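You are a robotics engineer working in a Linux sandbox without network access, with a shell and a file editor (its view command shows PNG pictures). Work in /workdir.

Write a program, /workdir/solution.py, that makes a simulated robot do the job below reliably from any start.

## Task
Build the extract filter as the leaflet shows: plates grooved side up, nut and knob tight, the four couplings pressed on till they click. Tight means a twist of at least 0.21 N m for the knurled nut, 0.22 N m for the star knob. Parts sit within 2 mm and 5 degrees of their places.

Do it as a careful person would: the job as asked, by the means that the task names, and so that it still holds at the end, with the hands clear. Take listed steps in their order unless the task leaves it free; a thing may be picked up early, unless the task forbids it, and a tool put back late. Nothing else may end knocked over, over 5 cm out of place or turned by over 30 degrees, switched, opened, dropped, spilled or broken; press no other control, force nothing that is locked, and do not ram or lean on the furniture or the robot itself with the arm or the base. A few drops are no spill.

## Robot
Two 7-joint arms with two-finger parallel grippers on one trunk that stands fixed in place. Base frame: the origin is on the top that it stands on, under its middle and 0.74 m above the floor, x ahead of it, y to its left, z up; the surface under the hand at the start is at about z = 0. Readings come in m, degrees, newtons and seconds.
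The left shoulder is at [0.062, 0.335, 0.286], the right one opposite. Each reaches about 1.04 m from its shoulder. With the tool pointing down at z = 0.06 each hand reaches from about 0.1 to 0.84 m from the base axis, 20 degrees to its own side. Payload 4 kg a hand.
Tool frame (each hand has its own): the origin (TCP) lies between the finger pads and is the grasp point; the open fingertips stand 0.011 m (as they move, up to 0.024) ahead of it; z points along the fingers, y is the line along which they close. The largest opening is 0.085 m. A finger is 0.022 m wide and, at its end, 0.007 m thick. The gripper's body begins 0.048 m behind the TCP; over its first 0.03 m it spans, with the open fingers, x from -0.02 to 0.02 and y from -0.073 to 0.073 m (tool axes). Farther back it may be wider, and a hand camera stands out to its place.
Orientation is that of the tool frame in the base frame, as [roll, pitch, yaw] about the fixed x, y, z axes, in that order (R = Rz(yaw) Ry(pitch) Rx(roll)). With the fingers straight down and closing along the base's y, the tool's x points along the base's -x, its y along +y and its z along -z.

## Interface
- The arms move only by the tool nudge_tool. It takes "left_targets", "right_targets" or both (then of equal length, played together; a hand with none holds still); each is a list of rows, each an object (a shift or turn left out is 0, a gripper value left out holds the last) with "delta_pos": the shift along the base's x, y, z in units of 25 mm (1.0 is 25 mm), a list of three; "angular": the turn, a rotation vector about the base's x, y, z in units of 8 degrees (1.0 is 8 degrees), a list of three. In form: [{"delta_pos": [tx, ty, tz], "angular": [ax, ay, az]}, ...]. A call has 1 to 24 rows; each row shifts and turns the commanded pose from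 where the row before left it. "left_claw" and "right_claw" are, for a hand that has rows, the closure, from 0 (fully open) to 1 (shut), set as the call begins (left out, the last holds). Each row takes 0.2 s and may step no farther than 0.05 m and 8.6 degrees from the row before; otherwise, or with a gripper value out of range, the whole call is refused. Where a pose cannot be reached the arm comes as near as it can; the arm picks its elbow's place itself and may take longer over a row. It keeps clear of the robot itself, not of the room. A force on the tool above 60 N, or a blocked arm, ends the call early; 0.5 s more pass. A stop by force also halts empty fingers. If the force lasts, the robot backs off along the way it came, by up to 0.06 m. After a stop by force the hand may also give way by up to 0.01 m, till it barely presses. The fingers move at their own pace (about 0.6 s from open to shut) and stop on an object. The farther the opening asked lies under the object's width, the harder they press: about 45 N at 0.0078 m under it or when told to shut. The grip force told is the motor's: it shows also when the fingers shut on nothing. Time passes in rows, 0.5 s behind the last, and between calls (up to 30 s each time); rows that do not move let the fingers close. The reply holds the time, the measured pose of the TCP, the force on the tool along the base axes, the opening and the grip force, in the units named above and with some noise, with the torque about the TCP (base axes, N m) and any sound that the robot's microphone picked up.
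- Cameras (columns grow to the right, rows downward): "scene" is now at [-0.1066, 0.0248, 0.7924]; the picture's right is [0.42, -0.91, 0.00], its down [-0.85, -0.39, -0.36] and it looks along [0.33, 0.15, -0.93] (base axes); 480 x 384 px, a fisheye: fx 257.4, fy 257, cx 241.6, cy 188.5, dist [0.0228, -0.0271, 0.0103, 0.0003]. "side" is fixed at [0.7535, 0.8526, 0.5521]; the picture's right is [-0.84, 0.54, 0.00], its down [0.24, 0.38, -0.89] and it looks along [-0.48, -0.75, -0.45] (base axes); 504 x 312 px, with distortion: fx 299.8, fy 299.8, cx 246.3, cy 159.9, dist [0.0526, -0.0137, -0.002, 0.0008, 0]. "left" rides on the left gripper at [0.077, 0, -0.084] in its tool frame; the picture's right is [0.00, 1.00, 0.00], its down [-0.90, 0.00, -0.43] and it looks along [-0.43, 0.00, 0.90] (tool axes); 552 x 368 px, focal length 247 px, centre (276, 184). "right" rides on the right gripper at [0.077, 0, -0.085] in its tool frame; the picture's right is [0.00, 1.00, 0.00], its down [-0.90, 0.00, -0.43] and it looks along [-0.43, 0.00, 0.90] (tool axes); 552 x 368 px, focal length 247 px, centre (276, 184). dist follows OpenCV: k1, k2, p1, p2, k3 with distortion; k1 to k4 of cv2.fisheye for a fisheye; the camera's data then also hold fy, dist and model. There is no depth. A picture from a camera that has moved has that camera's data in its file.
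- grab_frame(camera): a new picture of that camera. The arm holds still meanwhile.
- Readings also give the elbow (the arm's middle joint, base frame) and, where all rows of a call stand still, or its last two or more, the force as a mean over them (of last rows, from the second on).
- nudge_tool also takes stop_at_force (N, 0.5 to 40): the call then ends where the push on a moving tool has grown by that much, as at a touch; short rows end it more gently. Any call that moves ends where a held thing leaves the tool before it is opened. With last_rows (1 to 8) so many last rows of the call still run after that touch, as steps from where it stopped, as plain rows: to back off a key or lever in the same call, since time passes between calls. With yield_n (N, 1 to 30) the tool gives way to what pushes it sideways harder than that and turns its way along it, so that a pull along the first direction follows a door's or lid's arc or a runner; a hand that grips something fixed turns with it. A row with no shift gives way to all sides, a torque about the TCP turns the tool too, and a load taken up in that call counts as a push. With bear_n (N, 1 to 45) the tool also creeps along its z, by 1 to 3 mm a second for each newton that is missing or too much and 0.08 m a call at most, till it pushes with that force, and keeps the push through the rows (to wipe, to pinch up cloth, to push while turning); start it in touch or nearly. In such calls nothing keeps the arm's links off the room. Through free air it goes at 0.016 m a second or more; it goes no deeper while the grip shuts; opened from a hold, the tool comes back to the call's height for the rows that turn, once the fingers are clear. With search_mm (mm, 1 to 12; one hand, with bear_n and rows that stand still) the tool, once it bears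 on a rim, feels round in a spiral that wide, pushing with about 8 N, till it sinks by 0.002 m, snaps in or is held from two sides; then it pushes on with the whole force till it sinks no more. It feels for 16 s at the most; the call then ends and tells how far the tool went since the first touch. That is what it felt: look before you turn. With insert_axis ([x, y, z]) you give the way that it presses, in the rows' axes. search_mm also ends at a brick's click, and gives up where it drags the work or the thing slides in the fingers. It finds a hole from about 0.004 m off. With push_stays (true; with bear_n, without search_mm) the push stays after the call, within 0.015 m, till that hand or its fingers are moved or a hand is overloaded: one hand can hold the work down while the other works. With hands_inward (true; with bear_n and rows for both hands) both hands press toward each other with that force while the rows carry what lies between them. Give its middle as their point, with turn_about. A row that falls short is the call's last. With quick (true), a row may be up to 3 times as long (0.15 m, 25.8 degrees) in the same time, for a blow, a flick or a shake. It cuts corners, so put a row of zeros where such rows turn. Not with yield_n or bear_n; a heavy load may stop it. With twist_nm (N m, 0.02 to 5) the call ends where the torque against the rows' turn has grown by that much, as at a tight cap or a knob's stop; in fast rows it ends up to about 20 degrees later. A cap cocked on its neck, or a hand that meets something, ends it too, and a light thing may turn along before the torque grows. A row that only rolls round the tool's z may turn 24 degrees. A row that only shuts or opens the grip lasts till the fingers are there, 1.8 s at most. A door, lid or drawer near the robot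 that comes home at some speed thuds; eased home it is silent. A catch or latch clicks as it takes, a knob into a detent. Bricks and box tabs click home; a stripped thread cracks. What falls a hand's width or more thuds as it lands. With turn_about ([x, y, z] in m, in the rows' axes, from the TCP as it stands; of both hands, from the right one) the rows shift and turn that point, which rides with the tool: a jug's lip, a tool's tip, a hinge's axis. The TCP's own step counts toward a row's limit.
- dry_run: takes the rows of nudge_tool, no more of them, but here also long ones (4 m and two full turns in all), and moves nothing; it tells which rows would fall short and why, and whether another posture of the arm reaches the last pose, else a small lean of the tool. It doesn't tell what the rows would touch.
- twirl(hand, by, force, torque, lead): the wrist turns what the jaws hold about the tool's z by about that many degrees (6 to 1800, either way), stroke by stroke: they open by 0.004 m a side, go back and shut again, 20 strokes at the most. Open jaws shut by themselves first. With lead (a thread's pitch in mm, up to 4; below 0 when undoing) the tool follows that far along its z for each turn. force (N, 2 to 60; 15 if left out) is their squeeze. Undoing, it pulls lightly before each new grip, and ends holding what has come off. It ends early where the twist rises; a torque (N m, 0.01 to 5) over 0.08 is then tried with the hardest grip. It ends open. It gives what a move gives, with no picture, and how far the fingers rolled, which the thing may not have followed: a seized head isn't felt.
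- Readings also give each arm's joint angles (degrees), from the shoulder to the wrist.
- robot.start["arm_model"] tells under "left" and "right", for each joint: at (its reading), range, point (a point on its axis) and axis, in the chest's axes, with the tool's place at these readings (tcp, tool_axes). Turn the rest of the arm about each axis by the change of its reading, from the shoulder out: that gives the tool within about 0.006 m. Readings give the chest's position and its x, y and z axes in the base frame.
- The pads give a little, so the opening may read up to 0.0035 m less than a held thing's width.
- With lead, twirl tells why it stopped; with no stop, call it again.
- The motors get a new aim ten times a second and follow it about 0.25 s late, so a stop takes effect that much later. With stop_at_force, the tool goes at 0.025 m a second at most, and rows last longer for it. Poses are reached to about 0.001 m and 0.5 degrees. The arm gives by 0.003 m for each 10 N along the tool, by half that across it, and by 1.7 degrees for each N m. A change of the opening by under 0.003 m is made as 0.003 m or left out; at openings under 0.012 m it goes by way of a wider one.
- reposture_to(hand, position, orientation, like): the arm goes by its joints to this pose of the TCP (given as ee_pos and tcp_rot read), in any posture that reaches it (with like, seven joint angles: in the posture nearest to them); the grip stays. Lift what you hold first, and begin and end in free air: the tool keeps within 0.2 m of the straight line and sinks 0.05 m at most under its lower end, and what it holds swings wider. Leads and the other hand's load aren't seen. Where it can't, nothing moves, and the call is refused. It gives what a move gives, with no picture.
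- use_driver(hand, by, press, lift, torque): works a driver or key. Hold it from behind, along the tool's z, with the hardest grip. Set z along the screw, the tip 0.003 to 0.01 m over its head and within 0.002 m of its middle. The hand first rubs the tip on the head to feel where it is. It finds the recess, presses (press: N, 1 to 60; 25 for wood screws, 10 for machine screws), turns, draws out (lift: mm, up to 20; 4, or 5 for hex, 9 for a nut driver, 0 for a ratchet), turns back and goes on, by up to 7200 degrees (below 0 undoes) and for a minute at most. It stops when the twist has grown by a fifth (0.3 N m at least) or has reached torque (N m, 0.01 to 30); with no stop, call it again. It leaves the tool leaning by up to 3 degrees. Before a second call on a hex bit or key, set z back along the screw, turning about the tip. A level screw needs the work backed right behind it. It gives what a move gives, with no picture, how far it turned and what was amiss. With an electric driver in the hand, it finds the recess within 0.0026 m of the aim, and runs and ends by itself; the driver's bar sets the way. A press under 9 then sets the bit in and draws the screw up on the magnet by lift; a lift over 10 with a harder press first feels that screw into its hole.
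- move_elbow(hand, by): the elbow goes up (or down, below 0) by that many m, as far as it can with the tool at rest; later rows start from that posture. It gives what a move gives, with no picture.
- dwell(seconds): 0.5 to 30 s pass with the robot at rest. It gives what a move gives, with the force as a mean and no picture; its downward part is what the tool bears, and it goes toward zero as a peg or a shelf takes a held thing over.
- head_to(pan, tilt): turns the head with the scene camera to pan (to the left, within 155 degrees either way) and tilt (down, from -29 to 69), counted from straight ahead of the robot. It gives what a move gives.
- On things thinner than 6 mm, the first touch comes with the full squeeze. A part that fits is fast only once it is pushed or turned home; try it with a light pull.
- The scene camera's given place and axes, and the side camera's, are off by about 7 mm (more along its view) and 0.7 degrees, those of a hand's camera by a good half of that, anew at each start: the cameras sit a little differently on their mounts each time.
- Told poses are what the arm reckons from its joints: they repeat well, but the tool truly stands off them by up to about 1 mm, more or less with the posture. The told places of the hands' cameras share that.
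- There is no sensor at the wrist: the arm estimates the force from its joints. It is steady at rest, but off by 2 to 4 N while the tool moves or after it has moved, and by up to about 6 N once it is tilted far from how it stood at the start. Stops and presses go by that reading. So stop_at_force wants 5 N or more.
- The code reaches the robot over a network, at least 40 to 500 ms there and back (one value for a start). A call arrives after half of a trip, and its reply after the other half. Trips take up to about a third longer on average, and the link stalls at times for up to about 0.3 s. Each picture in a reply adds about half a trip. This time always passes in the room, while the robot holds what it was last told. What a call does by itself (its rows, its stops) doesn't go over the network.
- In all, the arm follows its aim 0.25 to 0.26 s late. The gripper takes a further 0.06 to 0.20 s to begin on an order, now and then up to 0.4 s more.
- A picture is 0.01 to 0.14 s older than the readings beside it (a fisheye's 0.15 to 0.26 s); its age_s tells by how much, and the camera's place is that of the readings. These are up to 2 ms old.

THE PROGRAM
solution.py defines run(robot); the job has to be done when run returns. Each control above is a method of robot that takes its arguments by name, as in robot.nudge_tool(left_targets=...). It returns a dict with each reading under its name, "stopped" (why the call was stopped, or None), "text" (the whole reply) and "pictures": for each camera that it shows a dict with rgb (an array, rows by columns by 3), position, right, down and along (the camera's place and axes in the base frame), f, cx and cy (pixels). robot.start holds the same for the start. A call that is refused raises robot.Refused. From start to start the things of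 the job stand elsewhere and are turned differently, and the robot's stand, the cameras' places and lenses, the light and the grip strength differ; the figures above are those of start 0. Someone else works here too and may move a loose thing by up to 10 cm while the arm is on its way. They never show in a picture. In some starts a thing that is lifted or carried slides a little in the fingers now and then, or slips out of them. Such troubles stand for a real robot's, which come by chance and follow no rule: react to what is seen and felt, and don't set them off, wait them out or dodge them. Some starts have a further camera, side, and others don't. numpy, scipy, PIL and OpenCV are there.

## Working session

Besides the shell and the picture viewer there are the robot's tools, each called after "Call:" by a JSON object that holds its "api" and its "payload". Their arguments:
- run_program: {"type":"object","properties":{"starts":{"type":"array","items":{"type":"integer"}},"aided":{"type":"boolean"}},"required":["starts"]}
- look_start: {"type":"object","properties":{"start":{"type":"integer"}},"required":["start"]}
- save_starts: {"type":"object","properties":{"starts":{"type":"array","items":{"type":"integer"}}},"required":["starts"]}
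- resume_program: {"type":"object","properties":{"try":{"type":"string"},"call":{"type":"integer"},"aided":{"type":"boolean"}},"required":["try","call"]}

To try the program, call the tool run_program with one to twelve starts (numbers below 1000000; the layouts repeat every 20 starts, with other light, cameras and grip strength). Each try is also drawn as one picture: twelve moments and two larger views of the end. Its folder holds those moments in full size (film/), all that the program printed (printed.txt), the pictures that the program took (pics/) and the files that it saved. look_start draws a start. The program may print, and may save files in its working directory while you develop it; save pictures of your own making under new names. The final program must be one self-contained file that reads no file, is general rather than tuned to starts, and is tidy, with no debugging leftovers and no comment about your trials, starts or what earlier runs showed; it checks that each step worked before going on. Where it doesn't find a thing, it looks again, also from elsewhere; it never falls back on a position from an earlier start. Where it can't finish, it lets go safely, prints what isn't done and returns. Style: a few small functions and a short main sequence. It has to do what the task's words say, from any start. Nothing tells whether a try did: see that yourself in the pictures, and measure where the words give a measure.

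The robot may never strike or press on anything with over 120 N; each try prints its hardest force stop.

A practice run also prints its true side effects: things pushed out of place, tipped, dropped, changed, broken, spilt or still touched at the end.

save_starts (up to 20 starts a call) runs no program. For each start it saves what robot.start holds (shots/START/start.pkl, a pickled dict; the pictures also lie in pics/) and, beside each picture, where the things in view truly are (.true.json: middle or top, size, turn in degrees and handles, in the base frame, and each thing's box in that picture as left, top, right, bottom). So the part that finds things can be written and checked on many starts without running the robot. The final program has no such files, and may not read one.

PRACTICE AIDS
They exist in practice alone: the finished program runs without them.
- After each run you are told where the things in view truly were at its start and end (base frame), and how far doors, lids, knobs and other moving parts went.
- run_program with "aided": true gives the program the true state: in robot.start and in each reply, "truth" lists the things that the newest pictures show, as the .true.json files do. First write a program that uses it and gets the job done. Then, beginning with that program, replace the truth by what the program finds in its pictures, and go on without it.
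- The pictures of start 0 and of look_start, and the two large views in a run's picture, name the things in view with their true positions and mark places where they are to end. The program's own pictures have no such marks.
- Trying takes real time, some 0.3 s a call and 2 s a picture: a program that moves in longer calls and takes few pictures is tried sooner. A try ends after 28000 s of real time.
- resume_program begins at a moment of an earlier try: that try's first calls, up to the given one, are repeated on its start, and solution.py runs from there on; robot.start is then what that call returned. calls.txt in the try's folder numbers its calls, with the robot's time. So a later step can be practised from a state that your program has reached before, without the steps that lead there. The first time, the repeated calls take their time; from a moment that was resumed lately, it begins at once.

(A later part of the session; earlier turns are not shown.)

```bash
cd /workdir; cat src/e_steps.py
```

```text
# ---------------------------------------------------------------- taking parts up and setting them down

GAPE = 0.012  # how much wider than a part the fingers open


def lean_of(part, axes):
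    """The hand's tilt once the part, taken in this attitude, stands upright."""
    x, _, z = part.axis @ axes
    return round(np.degrees(np.arctan2(x, -z)))


def grip_position(part, axes):
    """The TCP that puts the lowest corner of the fingertips at the part's grip."""
    corner = part.foot + part.kind.tips * part.axis
    if not part.upright():
        corner[2] = max(corner[2] - 0.009, part.bottom() + 0.002)
    return corner - axes @ [-0.011 * np.clip(axes[2, 0] / 0.25, -1, 1), 0, tip_reach(part.kind.width)]


def placing(table, hand, seated, lean):
    """Ease and attitude of the best way to hold a part in its seat at that lean."""
    boxes = table.boxes(hand, seated)
    ways = [(hand.ease(grip_position(seated, axes), axes, seated.kind.width + GAPE, boxes), axes)
            for axes in (facing(yaw, lean) for yaw in range(-180, 180, 10))]
    return max(ways, key=lambda way: way[0] + 15 * (way[0] > 5) * np.allclose(way[1], hand.rod_axes))


def taking(table, parts, ease_after=None):
    """Ease, hand, part and attitude of the best way to take one of these parts, given the ease of each hand's leans."""
    ways = []
    for hand, part in itertools.product(table.hands, parts):
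        boxes = table.boxes(hand, part)
        for yaw, tilt in itertools.product(part.kind.yaws, part.kind.tilts):
            axes = facing(yaw + bearing(part.axis), tilt)
            after = ease_after(hand, lean_of(part, axes)) if ease_after else (20 if part.kind in KIT else 14) - abs(tilt) / 5
            if after > 0:
                ease = hand.ease(grip_position(part, axes), axes, part.kind.width + GAPE, boxes)
                across = max(0, -hand.mirror * part.foot[1] - 0.1)
                failures = sum(other is hand and angle_between(axes, tried) < 25 for other, tried in table.failed)
                ways.append((min(ease, after) + 0.05 * ease - 20 * across - 5 * failures, hand, part, axes))
    return max(ways, key=lambda way: way[0], default=(-np.inf,) * 4)


def grip(hand, kind):
    """Closes the fingers on a part; on a soft one only as far as it takes to feel it."""
    for overlap in (0.0012, 0.0018, 0.0024) if kind.soft else (0.01,):
        hand.open(kind.width - overlap)
        if 1 < hand.squeeze < (10 if kind.soft else np.inf) and not hand.reply["stopped"]:
            return
        hand.open(kind.width + GAPE)
    raise Setback(f"the fingers got no hold on the {kind.name}")


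def take(table, hand, part, axes):
    """Looks at the part from above, takes it and lifts it."""
    kind = part.kind
    table.failed.append((hand, axes))
    hand.open(kind.width + GAPE)
    table.go(hand, grip_position(part, axes) + 0.07 * UP, axes)
    picture = hand.look()
    seen = fit(picture, part, 0.008)
    if seen.match < 0.45:
        seen = part
        require(is_there(picture, part), f"the {kind.name} is not where it was")
    elif kind.lies:
        seen = fit(picture, laid_out(picture, kind, seen.middle()))
        axes = turn("Z", bearing(seen.axis) - bearing(part.axis)) @ axes
    position = grip_position(seen, axes)
    if hand.move(position + 0.03 * UP, axes, stop_at_force=TOUCH):
        hand.move(position, axes, stop_at_force=TOUCH)
    require(np.linalg.norm(hand.position - position) < 0.003, f"the hand did not get down to the {kind.name}")
    require(is_there(hand.look(), seen), f"the {kind.name} has moved")
    grip(hand, kind)
    table.loose = [other for other in table.loose if apart(other, part) > 0.005]
    hand.hold(seen)
    hand.load.axis[1] = round(hand.load.axis[1])  # the fingers square and centre it
    hand.load.foot[1] = -kind.tips * hand.load.axis[1]
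    hand.taken_with = axes
    hand.check_grip()
    hand.rise(0.04)
    table.failed.pop()


def let_go(hand):
    kind, hand.load = hand.load.kind, None
    hand.open(kind.width + GAPE)
    hand.rise(0.06)


def set_down(table, hand, ease_after=None):
    """Puts the held part on a free spot, if asked on the one where it is then taken best."""
    spots = np.array([[x, y, 0, 0] for x in np.arange(0.2, 0.46, 0.04) for y in np.arange(-0.4, 0.41, 0.04)])
    room = distances(table.boxes(hand), spots).min(axis=1) + 0.1 * hand.mirror * spots[:, 1]
    ways = []
    for place, yaw in itertools.product(spots[np.argsort(-room)[:30:3], :3], range(0, 360, 30)):
        axes = turn("Z", yaw) @ hand.taken_with
        part = hand.load.turned(axes)
        position = place - at_height(part.middle(), part.bottom())
        part = replace(part.moved(position), kind=KINDS[part.kind.name])
        ease = min(hand.ease(position, axes, part.kind.width + GAPE, table.boxes(hand)),
                   2000 * (distances(table.boxes(hand), np.array([[*place, part.radius()]])).min() - 0.01))
        if ease > 0 and ease_after and (yaw % 90 == 0 or not part.upright()):
            ease = np.clip(taking(table, [part], ease_after)[0], -20, ease) + 100
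        ways.append((ease, position, axes, part))
    _, position, axes, part = max(ways, key=lambda way: way[0])
    table.go(hand, position + 0.04 * UP, axes)
    hand.move(position, stop_at_force=TOUCH)
    let_go(hand)
    table.loose.append(part)


def taking_anyhow(table, parts):
    """The best way to take one of these parts only to move it."""
    return taking(table, parts + [replace(part, kind=replace(part.kind, **grip))
                                  for part in parts if part.kind.lies for grip in (BY_BARB, BY_ENDS)])


def make_room(table):
    """Moves aside the parts that the growing filter would hem in."""
    later = copy(table)
    later.loose = [Part(kind, port_seat(table, table.rod, kind)) for kind in (GAUGE, CAP)]
    later.fixed = table.fixed + bell_boxes(table)
    for part in list(table.loose):
        if np.linalg.norm(part.foot - table.rod) < 0.15 and taking_anyhow(later, [part])[0] < EASY + 2:
            ease, hand, *way = taking_anyhow(table, [part])
            if ease > 0:
                take(table, hand, *way)
                set_down(table, hand, lambda _, lean: 20 * (lean in part.kind.leans))


def fetch(table, seated):
    """Takes up a part in a grip that suits its seat, moving it first if it lies awkwardly; gives the hand."""
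    kind = seated.kind
    eases = {(hand, lean): placing(table, hand, seated, lean)[0] for hand in table.hands for lean in kind.leans}

    def ease_after(hand, lean):
        return min(eases.get((hand, lean), 0), 12 if lean == kind.leans[0] or kind.lies else 7)

    for _ in range(3):
        parts = [part for part in table.loose if part.kind is kind]
        require(parts, f"no {kind.name} is to be seen")
        direct = taking(table, parts, ease_after)
        anyhow = direct if direct[0] > EASY or kind is PAD else taking_anyhow(table, parts)
        require(anyhow[0] > OUT_OF_REACH, f"the {kind.name} is out of reach")
        if direct[0] > min(EASY, anyhow[0] - 3):
            take(table, *direct[1:])
            return direct[1]
        take(table, *anyhow[1:])
        set_down(table, anyhow[1], ease_after)
    raise Setback(f"there is no room to take the {kind.name}")


# ---------------------------------------------------------------- fitting them

def line_up(table, hand, seat, height):
    """Brings the held part upright over its seat, going by how the camera shows it in the fingers."""
    kind = hand.load.kind
    axes = placing(table, hand, Part(kind, seat), min(kind.leans, key=lambda lean: abs(lean - lean_of(hand.load, np.eye(3)))))[1]
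    table.go(hand, at_height(seat, height + 0.02) - axes @ hand.load.foot, axes)
    seen = fit(hand.look(), hand.held(), 0.006, level=False)
    if seen.match > 0.35:
        hand.hold(seen)
    hand.move(at_height(seat, height + 0.012) - axes @ hand.load.foot, axes)


def lower(hand, seat, ledges):
    """Lowers the held part over the rod, slowly past each ledge, and feels for the hole where it catches."""
    stages = [stage for ledge in ledges for stage in ((ledge + 0.008, 0.045), (ledge + 0.005, 0.002),
                                                      (ledge + 0.002, 0.002), (ledge - 0.004, 0.001))]
    for height, step in stages + [(seat[2], 0.045)] * 2:
        if hand.held().foot[2] > height + 0.0015 and not hand.carry(at_height(seat, height), step):
            if hand.held().foot[2] > seat[2] + 0.002:
                hand.feel(8)
                seat = at_height(hand.held().foot, seat[2])
    return hand.held().foot[2] < seat[2] + 0.004


def bring_to_rod(table, kind, height):
    """Fetches a part and lines it up over the rod; gives the hand and the seat."""
    hand = fetch(table, Part(kind, at_height(table.rod, height)))
    seat = at_height(hand.rod, height - min(0, kind.tips - 0.001))
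    line_up(table, hand, seat, ROD_TIP)
    return hand, seat


def slide_on(table, kind, height, ledges):
    hand, seat = bring_to_rod(table, kind, height)
    require(lower(hand, seat, ledges), f"the {kind.name} did not go down to its place")
    return hand


def push_down(hand, disc):
    """Follows a disc down the rod with the fingertips, till they feel it in its seat."""
    hand.load = None
    hand.open(0.07)
    hand.rise(0.025)
    hand.open(0.04)
    position = grip_position(replace(disc, kind=replace(disc.kind, width=0.04, tips=disc.kind.height)), hand.axes)
    hand.move(position + 0.005 * UP, stop_at_force=TOUCH)
    hand.move(position - 0.008 * UP, step=0.001, stop_at_force=TOUCH)
    seated = abs(hand.position[2] - position[2]) < 0.0028
    hand.move(at_height(hand.position, ROD_TIP))
    require(seated, f"the {disc.kind.name} is not in its seat")


def stack(table, kind):
    height = STACK_SEAT + sum(done.height for done in KIT[:len(KIT) - len(table.to_do)])
    table.fixed.append(box(table.rod, height, kind.width / 2))
    if kind is PAD and all(part.kind is not PAD for part in table.loose):
        let_go(slide_on(table, STRAY_PAD, SHOULDER - 0.009, (SHOULDER,)))  # any deeper, the rod would meet the palm
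        return
    hand, seat = bring_to_rod(table, kind, height + 0.001)
    with suppress(Setback):  # a disc that leaves the fingers now stays on the rod
        if lower(hand, seat, (SHOULDER,)):
            let_go(hand)
            return
    require(not hand.load or hand.held().foot[2] < SHOULDER - 0.006, f"the {kind.name} did not pass the rod's shoulder")
    push_down(hand, Part(kind, at_height(seat, height)))


def start_thread(hand):
    """Feels for the thread and turns the held part a little; tells whether a light pull then finds it fast."""
    hand.feel(8)
    hand.play([{"angular": list(hand.axes[:, 2] * 20 / 8)}] * 3, bear_n=6)
    position = hand.position
    hand.move(position + 0.005 * UP, step=0.001, stop_at_force=12)
    fast = hand.position[2] < position[2] + 0.001
    hand.move(position)
    return fast


def tighten(hand):
    """Screws the held part down till the twist rises."""
    kind, turned = hand.load.kind, 0
    require(any(start_thread(hand) for _ in range(3)), f"the {kind.name} did not take the thread")
    hand.load, start = None, hand.position
    for _ in range(6):
        hand.read(hand.robot.twirl(hand=hand.side, by=1080, lead=1, torque=0.34))
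        turned += hand.reply.get("fingers rolled", 0)
        if hand.reply["stopped"]:
            break
        hand.move(at_height(hand.position, start[2] - min(0.004, turned / 500000)), stop_at_force=TOUCH)
    tight = "twist" in str(hand.reply["stopped"]) and turned > 360
    hand.rise(0.08)
    require(tight, f"the {kind.name} did not get tight")


def screw_nut(table, kind):
    tighten(slide_on(table, kind, SHOULDER - 0.004, (SHOULDER,)))


def bell_boxes(table):
    return [box(table.rod, 0.15, BELL.circles[0][0]), box(table.rod, 0.2, 0.02)]


def set_bell(table, kind):
    let_go(slide_on(table, kind, BASE_TOP, ()))
    table.fixed += bell_boxes(table)


def set_washer(table, kind):
    height = BASE_TOP + BELL.height
    hand = slide_on(table, kind, height + 0.001, (ROD_TIP,))
    let_go(hand)
    require(fit(hand.look(), Part(kind, at_height(hand.rod, height)), 0.008).match > 0.3, "the washer is not on the bell")


def screw_knob(table, kind):
    tighten(slide_on(table, kind, ROD_TIP - 0.002, ()))


def port_seat(table, rod, kind):
    return at_height(rod + PORTS[kind] * table.along, PORT_SEAT)


def click_home(table, hand, seated):
    """Presses on a coupling's top with the shut fingertips, a little harder each time; tells whether it clicked."""
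    top = Part(FINGERTIPS, seated.foot + seated.kind.height * UP)
    _, axes = max((placing(table, hand, top, lean) for lean in (0, 15, -15, 30)), key=lambda way: min(way[0], 8))
    position = grip_position(top, axes)
    hand.open(0)
    table.go(hand, position + 0.04 * UP, axes)
    hand.move(position + 0.012 * UP, axes, stop_at_force=TOUCH)
    for _ in range(16):
        if "snap" in hand.sounds or hand.force[2] > 50 or hand.position[2] < position[2] - 0.006:
            break
        shift = at_height((position - hand.position) / 3, -0.003)
        hand.play([{"delta_pos": list(shift / 3 / 0.025)}] * 3)
    hand.rise(0.07)
    return "snap" in hand.sounds


def press_on(table, kind):
    """Sets a coupling on its spigot and presses it till it clicks."""
    hand = fetch(table, Part(kind, port_seat(table, table.rod, kind)))
    seated = Part(kind, port_seat(table, hand.rod, kind))
    line_up(table, hand, seated.foot, SPIGOT_TOP)
    hand.sounds = ""
    hand.carry(at_height(seated.foot, SPIGOT_TOP + 0.003))
    hand.carry(seated.foot + 0.004 * UP, 0.002)
    for _ in range(2):
        if hand.held().foot[2] > SPIGOT_TOP - 0.004:
            hand.feel(10)
    require(hand.held().foot[2] < SPIGOT_TOP - 0.002, f"the {kind.name} did not go onto its spigot")
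    let_go(hand)
    table.fixed.append(part_box(seated))
    require("snap" in hand.sounds or any(click_home(table, hand, seated) for _ in range(3)), f"the {kind.name} did not click")


STEPS = {**dict.fromkeys(STACK, stack), NUT: screw_nut, BELL: set_bell, WASHER: set_washer, KNOB: screw_knob,
         **dict.fromkeys(PORTS, press_on)}


def clear_hands(table):
    """Sets down whatever a hand still holds and parks both."""
    for hand in table.hands:
        if not hand.load:
            hand.open(hand.opening + GAPE)
        if hand.position[2] < 0.3:
            hand.move(hand.position + 0.08 * UP, stop_at_force=20)
        table.park(hand)
        if hand.load:
            set_down(table, hand)
            table.park(hand)
        hand.open(WIDEST)


def turn_up(table, part):
    """Takes a fallen part, turns it as far toward upright as the hand can and sets it down; gives its new place."""
    upended = part.axis[2] < -0.9
    grip = {"tips": 0.003, "width": 2 * part.kind.circles[0][0]} if upended else {"yaws": (0, 180)}
    part = replace(part, kind=replace(part.kind, **grip), axis=-UP if upended else part.axis)
    ease, hand, *way = taking(table, [part], lambda _, lean: 13 - abs(lean) / 50 if abs(lean - 10) <= 50 + 85 * upended else 1)
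    require(ease > OUT_OF_REACH, f"the fallen {part.kind.name} is out of reach")
    take(table, hand, *way)
    hand.taken_with = facing(0, np.clip(lean_of(hand.load, np.eye(3)), -40, 60))
    set_down(table, hand)
    return table.loose.pop().middle()


def recover(table, kind, pictures):
    """Looks closely at the likeliest places of a part that has strayed, and turns it up till it stands as it should."""
    explained = [thing for thing in table.fixed + table.furniture if thing[-1] > PEG_TOP]
    explained += [part_box(part) for part in table.loose]
    for _ in range(3):
        place = next((place for place in clues(pictures, kind) if distances(explained, np.array([[*place[:2], -1, 0]])).min() > 0), None)
        if place is None:
            return
        explained.append(box(place, 0, 0.04))
        for _ in range(4):
            part = table.look_closely(kind, place)
            if part.match < 0.45:
                break
            if part.upright():
                return table.note(Part(KINDS[part.kind.name], part.foot))
            place = turn_up(table, part)


def look_again(table):
    """Checks where the loose parts are, and searches for those that have left their places."""
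    pictures = table.sweep()
    table.loose = [part for part in table.loose if has_stayed(pictures, part)]
    for tail in gather(pictures, [kind for kind in table.missing() if kind.lies], table.loose)[len(table.loose):]:
        table.note(tail.moved(TRAY_TOP * UP))
    for kind in sorted(table.missing(), key=lambda kind: -kind.height):
        if not kind.lies:
            recover(table, kind, pictures)


def persist(table, step, *arguments):
    """Does a step; after a setback it looks at the table anew and begins again. Tells whether it was done."""
    table.failed = []
    for attempt in range(8):
        try:
            if attempt:
                clear_hands(table)
                if table.along is not None and step is not clear_hands:
                    look_again(table)
            step(table, *arguments)
            return True
        except (Setback, table.hands[0].robot.Refused) as setback:
            print("Setback:", setback)
    return False


def run(robot):
    table = Table(robot)
    if persist(table, Table.get_bearings):
        persist(table, make_room)
        while table.to_do and persist(table, STEPS[table.to_do[0]], table.to_do[0]):
            table.to_do.pop(0)
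    persist(table, clear_hands)
    if table.to_do:
        print("Not fitted:", ", ".join(kind.name for kind in table.to_do))
```

```bash
cd /workdir; cat dev/log.py dev/drop.py tmp/fake.py; cat sh.sh dr.py
```

```text
# ---- development logging
np.set_printoptions(suppress=True, precision=4, linewidth=200)
import time as _time
_LOG = open('log.txt', 'w'); _N = [0]; _QUIET = False
def _log(*a): print(_N[0], *a, file=_LOG, flush=True)
def _wrap(owner, name, show):
    f = getattr(owner, name) if not isinstance(owner, dict) else owner[name]
    def g(*a, **k):
        r = f(*a, **k)
        try: _log(name, *show(r, *a, **k))
        except Exception as e: _log(name, 'LOGERR', e)
        return r
    owner.__setitem__(name, g) if isinstance(owner, dict) else setattr(owner, name, g)
def _yt(ax): return 'yaw %d tilt %d' % (bearing(ax[:, 1]) - 90, np.degrees(np.arctan2(ax[2, 0], -ax[2, 2])))
def _st(h):
    r = h.reply; s = h.side
    return [s[0], r['time_s'], h.position, _yt(h.axes), 'F', r[s + '_contact_force'], 'op', h.opening, r[s + '_finger_force'], ('foot %s' % h.held().foot) if h.load else '', str(r['stopped'] or '')[:60], r.get('heard', '')]
_wrap(Hand, 'play', lambda r, h, rows, **k: _st(h) + [len(rows), list(k)])
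_wrap(Hand, 'reposture', lambda r, h, *a: _st(h) + [h.joints])
_wrap(Hand, 'travel', lambda r, h, p, ax, b: [h.joints, h.posture(p, ax)[0].round()])
_G = globals()
_wrap(_G, 'taking', lambda r, t, parts, e=None: [round(r[0], 1)] + ([r[1].side, r[2].kind.name, r[2].foot, _yt(r[3])] if np.isfinite(r[0]) else []))
_wrap(_G, 'placing', lambda r, t, h, s, l: [h.side, round(r[0], 1), _yt(r[1])])
_wrap(_G, 'calibrate', lambda r, h, *a: [h.side, h.mount[:3] * 1000, np.degrees(h.mount[3:]), bearing(r)])
_wrap(Table, 'sight_rod', lambda r, t, h, p: [h.side, h.rod])
_wrap(_G, 'gather', lambda r, *a: ['\n   %s %s %d %.2f' % (p.kind.name, p.foot, bearing(p.axis), p.match) for p in r])
_wrap(Table, 'take_stock', lambda r, t, p: ['rod', t.rod, 'edge %.3f' % (t.furniture[0][1] + .5), 'leaflet', np.array(t.furniture[2])[:4]])
_wrap(_G, 'find_fallen', lambda r, *a: [r.kind.name, r.foot, r.axis, round(r.match, 2)] if r else ['none'])
_fit = fit
def fit(picture, part, *a, **k):
    import sys
    r = _fit(picture, part, *a, **k); who = sys._getframe(1).f_code.co_name
    if who not in ('spot', 'calibrate', '<listcomp>'):
        _log('fit', who, part.kind.name, r.foot, 'shift mm', ((r.foot - part.foot) * 1000).round(1), 'match %.2f' % r.match)
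        im = picture.rgb[:, :, ::-1].copy(); cv2.polylines(im, [(picture.outline(r) * 16).astype('i4')], True, (255, 0, 255), 1, cv2.LINE_AA, 4)
        cv2.imwrite('fit_%03d.jpg' % _N[0], im)
    return r
_run = run
def run(robot):
    class Counting:
        def __getattr__(s, n):
            f = getattr(robot, n)
            if n in ('start', 'Refused'): return f
            def g(**k):
                _N[0] += 1; r = f(**k)
                if n == 'twirl': _log('twirl', r.get('fingers rolled'), r['stopped'], r[k['hand'] + '_ee_pos'], r.get('heard', ''))
                return r
            return g
    _print = print
    def p(*a, **k):
        if 'file' not in k: (_QUIET and a[0] == 'Setback:') or _print(_N[0], *a); _print(_N[0], '!!!', *a, file=_LOG, flush=True)
        else: _print(*a, **k)
    _G['print'] = p
    _run(Counting())
_persist = persist
def persist(table, step, *a):
    ok = _persist(table, step, *a)
    if not ok: print('SKIPPED', a[0].name if a else step.__name__)
    return ok or bool(a)


_STEP = [None]; _DONE = set(); _TRUTH = {}; _rng = np.random.default_rng(5); _D = open('drops.txt', 'w')
def _d(*a): print(_N[0], *a, file=_D, flush=True)
_travel = Hand.travel
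def _dtravel(self, position, axes, boxes):
    if self.load and _STEP[0] is not None and _STEP[0] not in _DONE and self.load.kind.name in _KINDS:
        _DONE.add(_STEP[0]); rows = self.rows(self.route(position, axes, boxes, 0)); kind = self.load.kind
        k = int(_rng.integers(0, max(1, min(_KMAX, int(len(rows) * .7) - 3))))
        if k: self.play(rows[:k])
        h = self.held().foot; self.load = None
        self.play(rows[k:k + 3], **{self.side + '_claw': 1 - (kind.width + .006) / WIDEST})
        self.open(kind.width - .01); _d('DROP', kind.name, h.round(3)); _TRUTH['wait'] = kind.name
        raise Setback('test drop ' + kind.name)
    return _travel(self, position, axes, boxes)
Hand.travel = _dtravel
_KINDS = set(KINDS) - {STRAY_PAD.name}
_persist2 = persist
def persist(table, step, *a):
    _STEP[0] = len(table.to_do) if a else None
    if not _DONE: _G['_rng'] = np.random.default_rng(int(abs(table.hands[0].position[0]) * 1e4) + (int(table.rod[0] * 1e5) if table.rod is not None else 0))
    n = _N[0]; ok = _persist(table, step, *a)
    if a: _d('STEP', a[0].name, 'ok' if ok else 'FAILED', 'calls', _N[0] - n)
    return ok or bool(a)
def _look(self):
    r = self.robot.grab_frame(camera=self.side)
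    def walk(t):
        if isinstance(t, dict):
            if 'name' in t and 'centre' in t: _TRUTH.setdefault('now', {})[(t['name'], tuple(t['centre']))] = t
            else: walk(list(t.values()))
        elif isinstance(t, (list, tuple)):
            for x in t: walk(x)
    walk(r.get('truth'))
    return Picture(r['pictures'][self.side], self)
Hand.look = _look
_survey = Table.survey
def _dsurvey(self):
    _TRUTH['now'] = {}; res = _survey(self); res and _d('  LEANING', res.foot.round(3), round(np.degrees(np.arccos(res.axis[2])))); now = _TRUTH['now']; old = _TRUTH.setdefault('old', set())
    for key, th in now.items():
        if all(k[0] != key[0] or np.linalg.norm(np.subtract(k[1], key[1])) > .004 for k in old) and np.linalg.norm(np.subtract(key[1], self.rod)[:2]) > .003:
            near = [p for p in self.loose if np.linalg.norm((p.middle() - key[1])[:2]) < .03]
            _d('  MOVED', key[0], key[1], 'tilt', th.get('tilt'), th.get('foot_top_z'), '=>', [(p.kind.name, round(1000 * np.linalg.norm((p.middle() - key[1])[:2])), round(p.match, 2)) for p in near])
    old |= set(now)
    return res
Table.survey = _dsurvey
_gb = Table.get_bearings
def _dgb(self):
    _gb(self); _TRUTH['old'] = set(_TRUTH.get('now', {}))
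Table.get_bearings = _dgb
_QUIET = True
# kinematic smoke test of the built solution.py (vision stubbed after the stock-taking)
import os,sys,traceback
exec(open('tmp/pl.py').read().split("if __name__")[0])
st=int(sys.argv[1]); t0,P=table_of(st,'022')
os.chdir('tmp'); exec(open('../solution.py').read())
class R:
    class Refused(Exception): pass
    def __init__(s):
        s.start=pickle.load(open('../shots/%d/start.pkl'%(st%20),'rb')); s.r={k:v for k,v in s.start.items() if k!='pictures'}; s.n=0; s.r['time_s']=0
    def set(s,side,p,ax):
        s.r[side+'_ee_pos']=list(p); s.r[side+'_tcp_rot']=list(Rotation.from_matrix(ax).as_euler('xyz',degrees=True)); s.r[side+'_joint angles']=list(s.H[side].posture(p,ax)[0])
    def nudge_tool(s,**k):
        side='left' if 'left_targets' in k else 'right'; p=np.array(s.r[side+'_ee_pos']); ax=turn('xyz',s.r[side+'_tcp_rot']); s.n+=1
        assert 0<len(k[side+'_targets'])<=24; import json; json.dumps(k)
        for row in k[side+'_targets']:
            d,a=np.array(row['delta_pos'])*.025,np.array(row.get('angular',[0,0,0]))*8; assert np.linalg.norm(d)<=.05 and np.linalg.norm(a)<=8.6
            p=p+d; ax=Rotation.from_rotvec(a,degrees=True).as_matrix()@ax
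        s.set(side,p,ax); h=s.H[side]
        if side+'_claw' in k: s.r[side+'_opening']=.085*(1-k[side+'_claw'])
        if h.load: s.r[side+'_opening']=h.load.kind.width
        elif side+'_claw' in k and s.next: s.r[side+'_opening']=s.next; s.next=None
        s.r[side+'_finger_force']=5
        return dict(s.r,stopped=None,heard='snap' if s.r[side+'_opening']==0 and s.n%7==0 else '')
    def twirl(s,**k): return dict(s.r,stopped='twist',**{'fingers rolled':900})
    def reposture_to(s,hand,position,orientation,like): s.set(hand,np.array(position),turn('xyz',orientation)); return dict(s.r,stopped=None)
r=R(); r.next=None; t=Table(r); r.H={h.side:h for h in t.hands}
K={k.name:k for k in KIT}
t.rod,t.along,t.furniture,t.fixed=t0.rod,t0.along,t0.furniture,t0.fixed; t.loose=[Part(K[p.kind.name],p.foot,p.axis) for p in t0.loose]
for h,g in zip(t.hands,t0.hands): h.rod,h.rod_axes=t.rod,g.rod_axes
Hand.look=lambda h:None; fit=lambda pic,p,*a,**k:replace(p,match=1); laid_out=lambda pic,k,m:[replace(p,kind=k) for p in t.loose if p.kind.name==k.name][0]
def is_there(pic,p): r.next=p.kind.width; return True
make_room(t)
while t.to_do: STEPS[t.to_do[0]](t,t.to_do[0]); t.to_do.pop(0)
clear_hands(t); print(st,'ok',r.n,'calls',open('log.txt').read().count('LOGERR'),'log errors')
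#!/bin/bash
# sh.sh run start from to
./lg.sh $1_start$2 $3 $4 | grep -v ' taking ' | sed -E "s/ play / /; s/yaw (-?[0-9]+) tilt (-?[0-9]+)/\1\/\2/; s/\['[a-z]+_claw'\]/claw/; s/'bear_n', 'search_mm', 'insert_axis'/feel/; s/ \[\]$//" | cut -c1-${W:-150}; echo
import sys,re,glob,collections
R=collections.defaultdict(list)
for d in sorted(glob.glob('runs/%s_start*'%sys.argv[1])):
    cur=[]
    for l in open(d+'/drops.txt'):
        w=l.split()
        if w[1]=='STEP':
            name=' '.join(w[2:-3]); h=[re.findall(r'[-\d.]+',c.split('[')[1])[2] for c in cur if ' DROP ' in c]
            t=[re.search(r'MOVED (\w+ \w+) \((.*?)\) tilt (\S+).*=> (.*)',c) for c in cur if 'MOVED' in c]
            key=name.split()[-1]; t=[m for m in t if m and key in m[1] and (float(m[2].split(',')[2])<.034 or key=='bell')]
            R[name].append('%s:%s%s%s'%(d[-2:],'ok' if w[-3]=='ok' else 'FAIL',w[-1],'(t%s)'%t[0][3] if t else '')); cur=[]
        else: cur.append(l)
for k,v in R.items(): print(k,'%d/%d'%(sum('ok' in x for x in v),len(v)),' '.join(x for x in v if 'FAIL' in x or int(re.search(r'ok(\d+)',x)[1])>125 or len(v)<9))
```

```bash
cd /workdir; cat sub.py; cat tmp/t3.py; cat tmp/rp.py; sed -n 1,70p dev/exp32.py; cat lg.sh; cat kn.py
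```

```text
def sub(f,*pairs):
    s=open(f).read()
    for a,b in pairs:
        assert s.count(a)==1,(f,a,s.count(a)); s=s.replace(a,b)
    open(f,'w').write(s)
def between(f,a,b,new):
    s=open(f).read(); i=s.index(a); j=s.index(b,i+1) if b else len(s); open(f,'w').write(s[:i]+new+s[j:])
exec(open('tmp/pl.py').read().split("if __name__")[0])
import json
N={GREEN:'outlet plate',ORANGE:'inlet plate',PAD:'filter pad',DISC:'pressure disc',NUT:'knurled nut',BELL:'filter bell',WASHER:'sealing washer',KNOB:'star knob',GAUGE:'pressure gauge',RED_TAIL:'inlet tail'}
for st in list(range(10))+list(range(30,40)):
    PP,log=open_run('%s_start%d'%('021' if st<20 else '022',st)); P=[PP[k] for k in sorted(PP)[:6]]
    g=gather(P,KIT*2); s=''
    for k in list(dict.fromkeys(KIT))+[STRAY_PAD]:
        L=[p for p in g if p.kind is k]; n=KIT.count(k)
        if len(L)!=n: s+=' %s:'%k.name+','.join('%.2f%s'%(p.match,'' if i<n else p.foot[:2].round(2)) for i,p in enumerate(L[max(0,n-1):],max(0,n-1)))
    if s: print(st,s)
import sys,glob,re,pickle,os; sys.path.insert(0,'.')
from geo import load
for f in sorted(glob.glob('src/*.py')): exec(open(f).read())
np.set_printoptions(suppress=True,precision=4,linewidth=200)
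class H: pass
def open_run(name):
    d=glob.glob('runs/%s'%name)[0]; log=open(d+'/log.txt').read(); hands={}; P={}
    for side in ('left','right'):
        h=hands[side]=H(); h.side=side; h.mount=np.zeros(6)
        m=re.findall(r'calibrate %s \[(.*?)\] \[(.*?)\]'%side,log)
        if m: h.mount=np.r_[np.array(m[-1][0].split(),float)/1000,np.radians(np.array(m[-1][1].split(),float))]
        fs=[f for f in sorted(glob.glob(d+'/pics/*_%s.png'%side)) if '/000_' not in f]
        own={int(os.path.basename(f).split('_')[0]):Picture(load(f),h) for f in fs}; P.update(own)
        h.table_colour=table_colour([own[k] for k in sorted(own)[:3]])
    grabs=[int(l.split()[0]) for l in open(d+'/calls.txt') if 'grab_frame' in l]
    P=dict(zip(grabs[-len(P):],[P[k] for k in sorted(P)]))
    class Near(dict):
        def __missing__(s,n): return s[max(k for k in s if k<=n)]
    return Near(P),log
def draw(p,parts,im=None):
    im=p.rgb[:,:,::-1].copy() if im is None else im
    for q in parts: cv2.polylines(im,[(p.outline(q)*16).astype('i4')],True,(255,0,255),1,cv2.LINE_AA,4)
    return im
COL={'table':(60,80,110),'brass':(0,255,255),'green':(0,200,0),'orange':(0,140,255),'red':(0,0,255),'tray':(160,110,0),'blue':(255,0,0),'pale':(255,255,255),'dark':(90,0,90)}
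def classes(p):
    im=np.zeros_like(p.rgb)
    for k,c in COL.items(): im[p.score(k)>0]=c
    return im
import pickle
_TR = {}
def _look(self):
    r = self.robot.grab_frame(camera=self.side); found = []
    def walk(t):
        if isinstance(t, dict):
            if 'name' in t and 'centre' in t: found.append(t)
            else: walk(list(t.values()))
        elif isinstance(t, (list, tuple)):
            for x in t: walk(x)
    walk(r.get('truth')); _TR[_N[0]] = found
    return Picture(r['pictures'][self.side], self)
Hand.look = _look
def _roll(hand, deg, **k):
    n = int(np.ceil(abs(deg) / 23)); return hand.play([{'angular': list(hand.axes[:, 2] * deg / n / 8)}] * n, **k)
def _main(robot):
    table = Table(robot); _persist(table, Table.get_bearings); out = open('exp.txt', 'w'); rng = np.random.default_rng(int(table.rod[0] * 1e6))
    def say(*a): print(*a, file=out, flush=True)
    try:
        hand, seat = bring_to_rod(table, KNOB, ROD_TIP - 0.002)
        _roll(hand, -130 - hand.joints[6] * hand.signs[6]); ax = hand.axes.copy()
        def st(): return '(%.1f %.1f %.1f F%.0f)' % (*((hand.held().foot - at_height(seat, 0)) * 1000), hand.force[2])
        for off, search in ((0, 0), (1, 0), (1.5, 1), (2, 0), (2.5, 1), (0, 1)):
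            d = heading(rng.uniform(0, 360)) * off / 1000; s = 'off %.1f op %.1f' % (off, hand.opening * 1000)
            for h in (0.19, 0.186, 0.183): hand.move(at_height(seat + d, h) - ax @ hand.load.foot, ax)
            hand.carry(at_height(seat + d, 0.172), 0.001); s += ' touch' + st()
            if search: hand.feel(8); s += ' feel' + st(); _log(hand.reply['text'][:400].replace('\n', ' '))
            total = 0
            for k in range(4):
                _roll(hand, 60, bear_n=6); total += 60; s += ' | %d' % total + st(); z = hand.position.copy(); f = hand.force[2]
                hand.move(z + 0.005 * UP, step=0.001, stop_at_force=12); s += ' pull' + st(); fast = hand.force[2] < f - 11
                hand.move(z)
                if fast: break
            _roll(hand, -total - 30); ok = hand.move(hand.position + 0.012 * UP, step=0.002, stop_at_force=12)
            say(s, 'FAST' if fast else 'loose', 'off again' if ok else 'STUCK')
            if not ok:
                _roll(hand, -20)
                if not hand.move(hand.position + 0.012 * UP, step=0.002, stop_at_force=12): raise Setback('stuck')
        hand.rise(.04); set_down(table, hand)
    except Setback as e:
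        say('SETBACK', e)
        for h in table.hands: h.load = None
        _persist(table, clear_hands); table.survey()
    cases = []
    for kind, name in ((KNOB, 'star knob'), (CAP, 'drain cap'), (GAUGE, 'pressure gauge'), (GREEN, 'outlet plate'), (BELL, 'filter bell')):
        try:
            parts = [p for p in table.loose if p.kind is kind]; a = 55 if kind is GREEN else 40
            ease, hand, part, axes = taking(table, parts, lambda h, lean: 20 * (lean == a) + 1)
            take(table, hand, part, axes)
            spots = np.array([[x, y, 0, 0] for x in np.arange(0.2, 0.46, 0.04) for y in np.arange(-0.4, 0.41, 0.04)])
            room = distances(table.boxes(hand), spots).min(axis=1) + 0.1 * hand.mirror * spots[:, 1]; place = spots[room.argmax(), :3]
            high = 0.05 if kind is BELL else rng.uniform(0.05, 0.09)
            ax = max((facing(y, -45) for y in range(0, 360, 20)), key=lambda x: min(8, hand.ease(place + high * UP, x, .06, table.boxes(hand))) + rng.random())
            table.go(hand, place + high * UP - ax @ hand.load.middle() * [1, 1, 0], ax); let_go(hand); hand.open(WIDEST); hand.rise(.1)
            n0 = _N[0]; table.sweep(); n1 = _N[0]
            seen = [t for n in _TR if n > n0 for t in _TR[n] if t['name'] == name]
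            if not seen: say(name, 'not seen'); continue
            t = min(seen, key=lambda t: np.linalg.norm(np.array(t['centre']) - place)); at = at_height(t['centre'], 0.02)
            say(name, t['centre'], 'tilt', t.get('tilt'), t.get('foot_top_z'))
            table.loose.append(Part(replace(kind, circles=((0.07 if kind is BELL else .025, 0),), height=0.073 if kind is BELL else .04), at_height(at, 0)))
            views = [(at + (0.11 if kind is BELL else 0.08) * UP, facing(yaw, 15)) for yaw in range(0, 360, 60)]
            hand = max(table.hands, key=lambda h: sum(h.ease(*v, WIDEST, table.boxes(h)) > 0 for v in views) + .1 * h.mirror * at[1])
            for v in sorted(views, key=lambda v: hand.posture(*v)[0][6]):
                if hand.ease(*v, WIDEST, table.boxes(hand)) > 0: table.look_from(hand, *v)
            cases.append((kind.name, t, [n for n in _TR if n0 < n <= n1], [n for n in _TR if n > n1], [(p.kind.name, p.foot, p.axis) for p in table.loose[:-1]]))
            pickle.dump((cases, table.rod, table.along, table.fixed, table.furniture), open('cases.pkl', 'wb'))
        except (Setback, robot.Refused) as e:
            say('SETBACK', name, e); _persist(table, clear_hands)
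    _persist(table, clear_hands)
_run = _main
#!/bin/bash
# lg.sh run from to
cut -c1-220 runs/$1*/log.txt | sed -E 's/stopped in row ([0-9]+) \([a-z]+ hand\): (.{14}).*( [0-9]+ \[.*)/STOP\1 \2\3/; s/stop_at_force/saf/; s/  +/ /g' | awk -v a=$2 -v b=$3 '$1+0>=a && $1+0<=b && $0 !~ /^ / && $2!="placing"'
import sys,glob,re
for d in sorted(glob.glob('runs/%s_start*'%sys.argv[1])):
    L=open(d+'/log.txt').read().split('\n')
    rods={m.group(1)[0]:m.group(2) for l in L for m in [re.search(r'sight_rod (\w+) (\[.*\])',l)] if m}
    for i,l in enumerate(L):
        if 'fit line_up '+sys.argv[2] in l:
            j=i+1
            while j<len(L) and 'twirl' not in L[j] and '!!!' not in L[j]: j+=1
            p=[x for x in L[i:j] if ' play ' in x]
            a=p[-1].split()
            m=re.search(r'play (\w) \S+ (\[.*?\]) yaw (\S+) tilt (\S+) F (\[.*?\]) op (\S+) (\S+) foot (\[.*?\])',p[-1])
            m0=re.search(r'op (\S+)',p[0])
            import numpy as np
            f=lambda s:np.array(s.strip('[]').replace(',',' ').split(),float)
            if not m: print(d[-3:],'?'); continue
            e=(f(m.group(8))-f(rods[m.group(1)]))*1000
            print(d[-3:],m.group(1),'yaw',m.group(3),l[l.index('shift mm')+9:],'| n',len(p),'err',e[:2].round(1),'z',f(m.group(8))[2],'Fz',f(m.group(5))[2],'op',m0.group(1),m.group(6),'|',L[j][L[j].index(' '):][:28])
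```

```bash
cd /workdir; ls runs | tail -30; cat runs/032_start*/exp.txt | cut -c1-170 | head -60
```

```text
028_start35
028_start36
028_start37
028_start39
030_start42
030_start44
030_start48
030_start51
030_start53
030_start59
031_start100
031_start101
031_start102
031_start103
031_start104
031_start105
031_start106
031_start107
031_start108
031_start109
031_start110
031_start111
032_start30
032_start31
032_start33
032_start34
032_start35
032_start36
032_start37
032_start39
off 0.0 op 39.6 touch(0.5 0.5 176.9 F1) | 60(0.4 0.1 176.8 F5) pull(0.4 0.1 176.8 F-5) | 120(0.0 -0.3 176.4 F5) pull(-0.0 -0.2 176.5 F-6) FAST off again
off 1.0 op 39.6 touch(0.5 0.3 177.2 F2) | 60(0.3 0.0 177.0 F6) pull(0.3 0.0 177.0 F-9) FAST off again
off 1.5 op 39.6 touch(-0.3 -1.7 179.2 F2) feel(0.3 -0.2 177.9 F0) | 60(-0.3 0.1 177.6 F4) pull(-0.2 0.1 177.6 F-9) FAST off again
off 2.0 op 38.7 touch(-0.1 -0.6 178.9 F0) | 60(-0.9 -0.1 178.6 F6) pull(-0.9 -0.0 178.6 F1) | 120(-0.6 1.0 178.5 F6) pull(-0.7 1.0 178.6 F-5) | 180(0.6 1.2 178.4 F6) pull
off 2.5 op 34.5 touch(1.4 -2.3 181.7 F0) feel(0.4 -0.0 179.4 F1) | 60(0.2 -0.3 179.2 F5) pull(0.2 -0.3 179.2 F-9) FAST off again
off 0.0 op 34.5 touch(0.6 0.2 179.5 F2) feel(0.6 0.1 179.4 F1) | 60(0.2 -0.1 179.2 F5) pull(0.3 -0.0 179.3 F-7) FAST off again
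star knob [0.406, 0.454, 0.013] tilt 180 [0.0, 0.025]
drain cap not seen
pressure gauge not seen
outlet plate [0.278, -0.292, 0.005] tilt 180 [0.0, 0.01]
SETBACK filter bell the bell is not in the fingers
off 0.0 op 38.8 touch(0.7 1.2 177.2 F1) | 60(0.8 0.4 177.0 F5) pull(0.8 0.4 177.1 F-4) | 120(0.2 -0.1 176.9 F3) pull(0.2 -0.1 176.9 F-5) | 180(-0.7 -0.3 176.2 F7) pull(-0
off 1.0 op 34.4 touch(0.6 1.5 177.1 F2) | 60(1.0 0.6 176.9 F6) pull(1.0 0.6 176.9 F-7) FAST off again
off 1.5 op 34.4 touch(-0.9 -1.0 179.7 F0) feel(0.3 1.3 177.2 F0) | 60(0.7 0.6 177.1 F9) pull(0.7 0.5 177.1 F-8) FAST off again
off 2.0 op 34.4 touch(1.2 -1.9 179.5 F0) | 60(2.0 -3.5 179.5 F7) pull(1.6 -2.1 181.1 F-1) | 120(1.3 -4.8 179.4 F7) pull(0.8 -4.2 181.2 F-2) | 180(1.0 -5.1 179.4 F4) pull(
off 2.5 op 34.4 touch(2.8 0.2 179.4 F2) feel(0.4 1.1 177.2 F0) | 60(0.7 0.5 177.0 F7) pull(0.6 0.5 177.1 F-6) FAST off again
off 0.0 op 34.4 touch(0.5 1.2 177.4 F0) feel(0.6 1.1 177.3 F-1) | 60(0.8 0.5 177.1 F5) pull(0.8 0.5 177.1 F-6) | 120(0.2 -0.1 177.0 F5) pull(0.2 -0.1 177.0 F-7) FAST off 
star knob [0.484, 0.296, 0.016] tilt 66 [-0.005, 0.037]
drain cap not seen
pressure gauge [0.176, 0.439, 0.021] tilt 0 [0.0, 0.042]
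SETBACK outlet plate the left hand did not reach its place
filter bell [0.44, 0.295, 0.037] tilt 90 [-0.015, 0.089]
off 0.0 op 36.8 touch(0.7 -0.6 177.2 F2) | 60(0.3 -0.6 177.1 F7) pull(0.3 -0.6 177.1 F-3) | 120(0.0 0.5 177.2 F6) pull(0.1 0.5 177.2 F-2) | 180(0.9 0.4 177.0 F4) pull(0.8
off 1.0 op 34.5 touch(-0.3 -1.0 177.4 F2) | 60(-0.7 -0.2 177.2 F7) pull(-0.7 -0.1 177.2 F-2) | 120(-0.3 0.6 176.9 F6) pull(-0.2 0.5 176.9 F1) | 180(0.6 0.5 176.7 F7) pull
off 1.5 op 34.5 touch(-0.1 -0.9 177.2 F1) feel(0.4 -1.4 176.3 F0) | 60(-0.1 -0.6 175.7 F8) pull(-0.1 -0.6 175.6 F-4) FAST off again
off 2.0 op 34.5 touch(-1.7 0.8 178.6 F0) | 60(-1.6 1.9 178.6 F5) pull(-2.6 0.8 179.3 F0) | 120(-0.5 3.2 178.0 F6) pull(-2.1 1.9 180.4 F-1) | 180(1.6 4.0 178.2 F7) pull(0.
off 2.5 op 34.5 touch(-2.1 1.2 178.0 F2) feel(-0.3 -1.1 175.5 F3) | 60(-0.6 -0.2 175.3 F9) pull(-0.7 -0.1 175.3 F-4) FAST off again
off 0.0 op 34.5 touch(-0.4 -0.7 175.6 F1) feel(-0.5 -0.7 175.1 F9) | 60(-0.8 -0.2 174.8 F2) pull(-0.7 -0.4 174.8 F-6) | 120(-0.2 0.6 174.6 F6) pull(-0.1 0.6 174.6 F-4) | 
star knob [0.383, 0.376, 0.013] tilt 180 [0.0, 0.025]
drain cap not seen
pressure gauge not seen
outlet plate [0.352, 0.206, 0.029] tilt 90 [0.0, 0.058]
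filter bell [0.448, -0.325, 0.037] tilt 90 [-0.007, 0.081]
off 0.0 op 38.8 touch(-0.6 -0.4 176.8 F0) | 60(-0.6 -0.4 176.6 F8) pull(-0.5 -0.3 176.6 F-8) FAST off again
off 1.0 op 38.8 touch(-1.6 -0.2 177.5 F2) | 60(-0.8 0.6 177.5 F2) pull(-0.8 0.6 177.5 F-10) FAST off again
off 1.5 op 35.0 touch(0.1 1.6 179.9 F-0) feel(-1.1 -0.6 177.4 F2) | 60(-1.0 -0.1 177.1 F6) pull(-1.0 -0.2 177.1 F-8) FAST off again
off 2.0 op 34.6 touch(0.4 2.8 179.9 F-0) | 60(0.9 3.6 179.8 F4) pull(0.5 2.0 182.0 F0) | 120(1.6 4.3 179.9 F6) pull(0.6 3.7 182.3 F-0) | 180(2.4 5.2 179.9 F5) pull(1.3 4.
off 2.5 op 34.6 touch(-1.1 -0.5 177.4 F2) feel(-1.0 -0.2 177.1 F10) | 60(-0.7 0.1 177.0 F5) pull(-0.7 0.1 177.0 F-6) FAST off again
off 0.0 op 34.6 touch(-1.2 -0.4 177.1 F2) feel(-1.2 -0.3 177.1 F1) | 60(-0.9 0.0 176.9 F6) pull(-0.9 0.0 176.9 F-6) FAST off again
star knob [0.224, 0.426, 0.017] tilt 73 [-0.012, 0.045]
drain cap not seen
pressure gauge [0.477, 0.3, 0.018] tilt 68 [-0.016, 0.051]
outlet plate [0.399, 0.396, 0.029] tilt 90 [-0.009, 0.067]
filter bell [0.363, 0.259, 0.037] tilt 90 [-0.003, 0.077]
off 0.0 op 37.6 touch(-0.0 0.0 177.1 F-0) | 60(-0.3 -0.4 176.9 F5) pull(-0.2 -0.4 176.9 F-9) FAST off again
off 1.0 op 37.6 touch(0.9 -1.4 178.3 F2) | 60(-1.4 -1.6 178.1 F6) pull(-1.4 -1.7 178.1 F-7) FAST off again
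off 1.5 op 34.8 touch(0.6 -1.8 178.2 F-0) feel(0.6 -1.6 178.1 F-1) | 60(-1.3 -1.8 178.0 F4) pull(-1.4 -1.8 178.0 F-4) | 120(-2.4 0.1 177.7 F7) pull(-2.5 0.1 177.7 F-5) FA
off 2.0 op 34.3 touch(2.1 0.9 180.5 F2) | 60(2.6 0.4 180.5 F5) pull(2.1 0.1 183.5 F2) | 120(2.9 0.4 180.5 F4) pull(2.8 -0.1 183.6 F1) | 180(2.6 0.8 180.5 F3) pull(2.1 0.6
off 2.5 op 34.3 touch(-1.6 1.1 180.5 F1) feel(0.8 -1.4 178.1 F1) | 60(-1.1 -1.9 178.0 F5) pull(-1.2 -1.9 178.0 F-10) FAST off again
off 0.0 op 34.3 touch(0.6 -1.6 178.6 F-1) feel(0.6 -1.5 178.3 F6) | 60(-1.0 -1.6 178.0 F5) pull(-1.0 -1.6 178.0 F-0) | 120(-2.4 -0.1 177.9 F4) pull(-2.3 0.0 177.9 F-7) FA
star knob [0.154, 0.399, 0.016] tilt 65 [-0.013, 0.045]
drain cap not seen
pressure gauge not seen
SETBACK outlet plate the hand did not get down to the green plate
filter bell [0.415, 0.433, 0.036] tilt 90 [-0.008, 0.08]
off 0.0 op 34.3 touch(0.1 0.4 176.8 F2) | 60(0.0 0.5 176.6 F4) pull(0.0 0.5 176.7 F-8) FAST off again
off 1.0 op 34.3 touch(-0.3 0.3 176.9 F3) | 60(-0.6 0.7 176.7 F8) pull(-0.6 0.8 176.7 F-9) FAST off again
off 1.5 op 34.3 touch(-0.8 0.4 177.1 F2) feel(-0.8 0.4 177.0 F0) | 60(-1.0 0.8 176.8 F8) pull(-0.9 0.8 176.9 F-6) FAST off again
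off 2.0 op 34.3 touch(-0.4 0.4 177.7 F1) | 60(-0.5 0.7 177.6 F8) pull(-0.6 0.7 177.6 F-0) | 120(-0.3 0.9 177.4 F4) pull(-0.3 0.9 177.4 F-6) | 180(0.2 0.8 177.2 F9) pull(0
off 2.5 op 34.3 touch(-2.3 -0.5 180.0 F1) feel(-0.7 0.4 177.8 F-1) | 60(-1.0 0.8 177.7 F4) pull(-0.9 0.8 177.7 F-10) FAST off again
```

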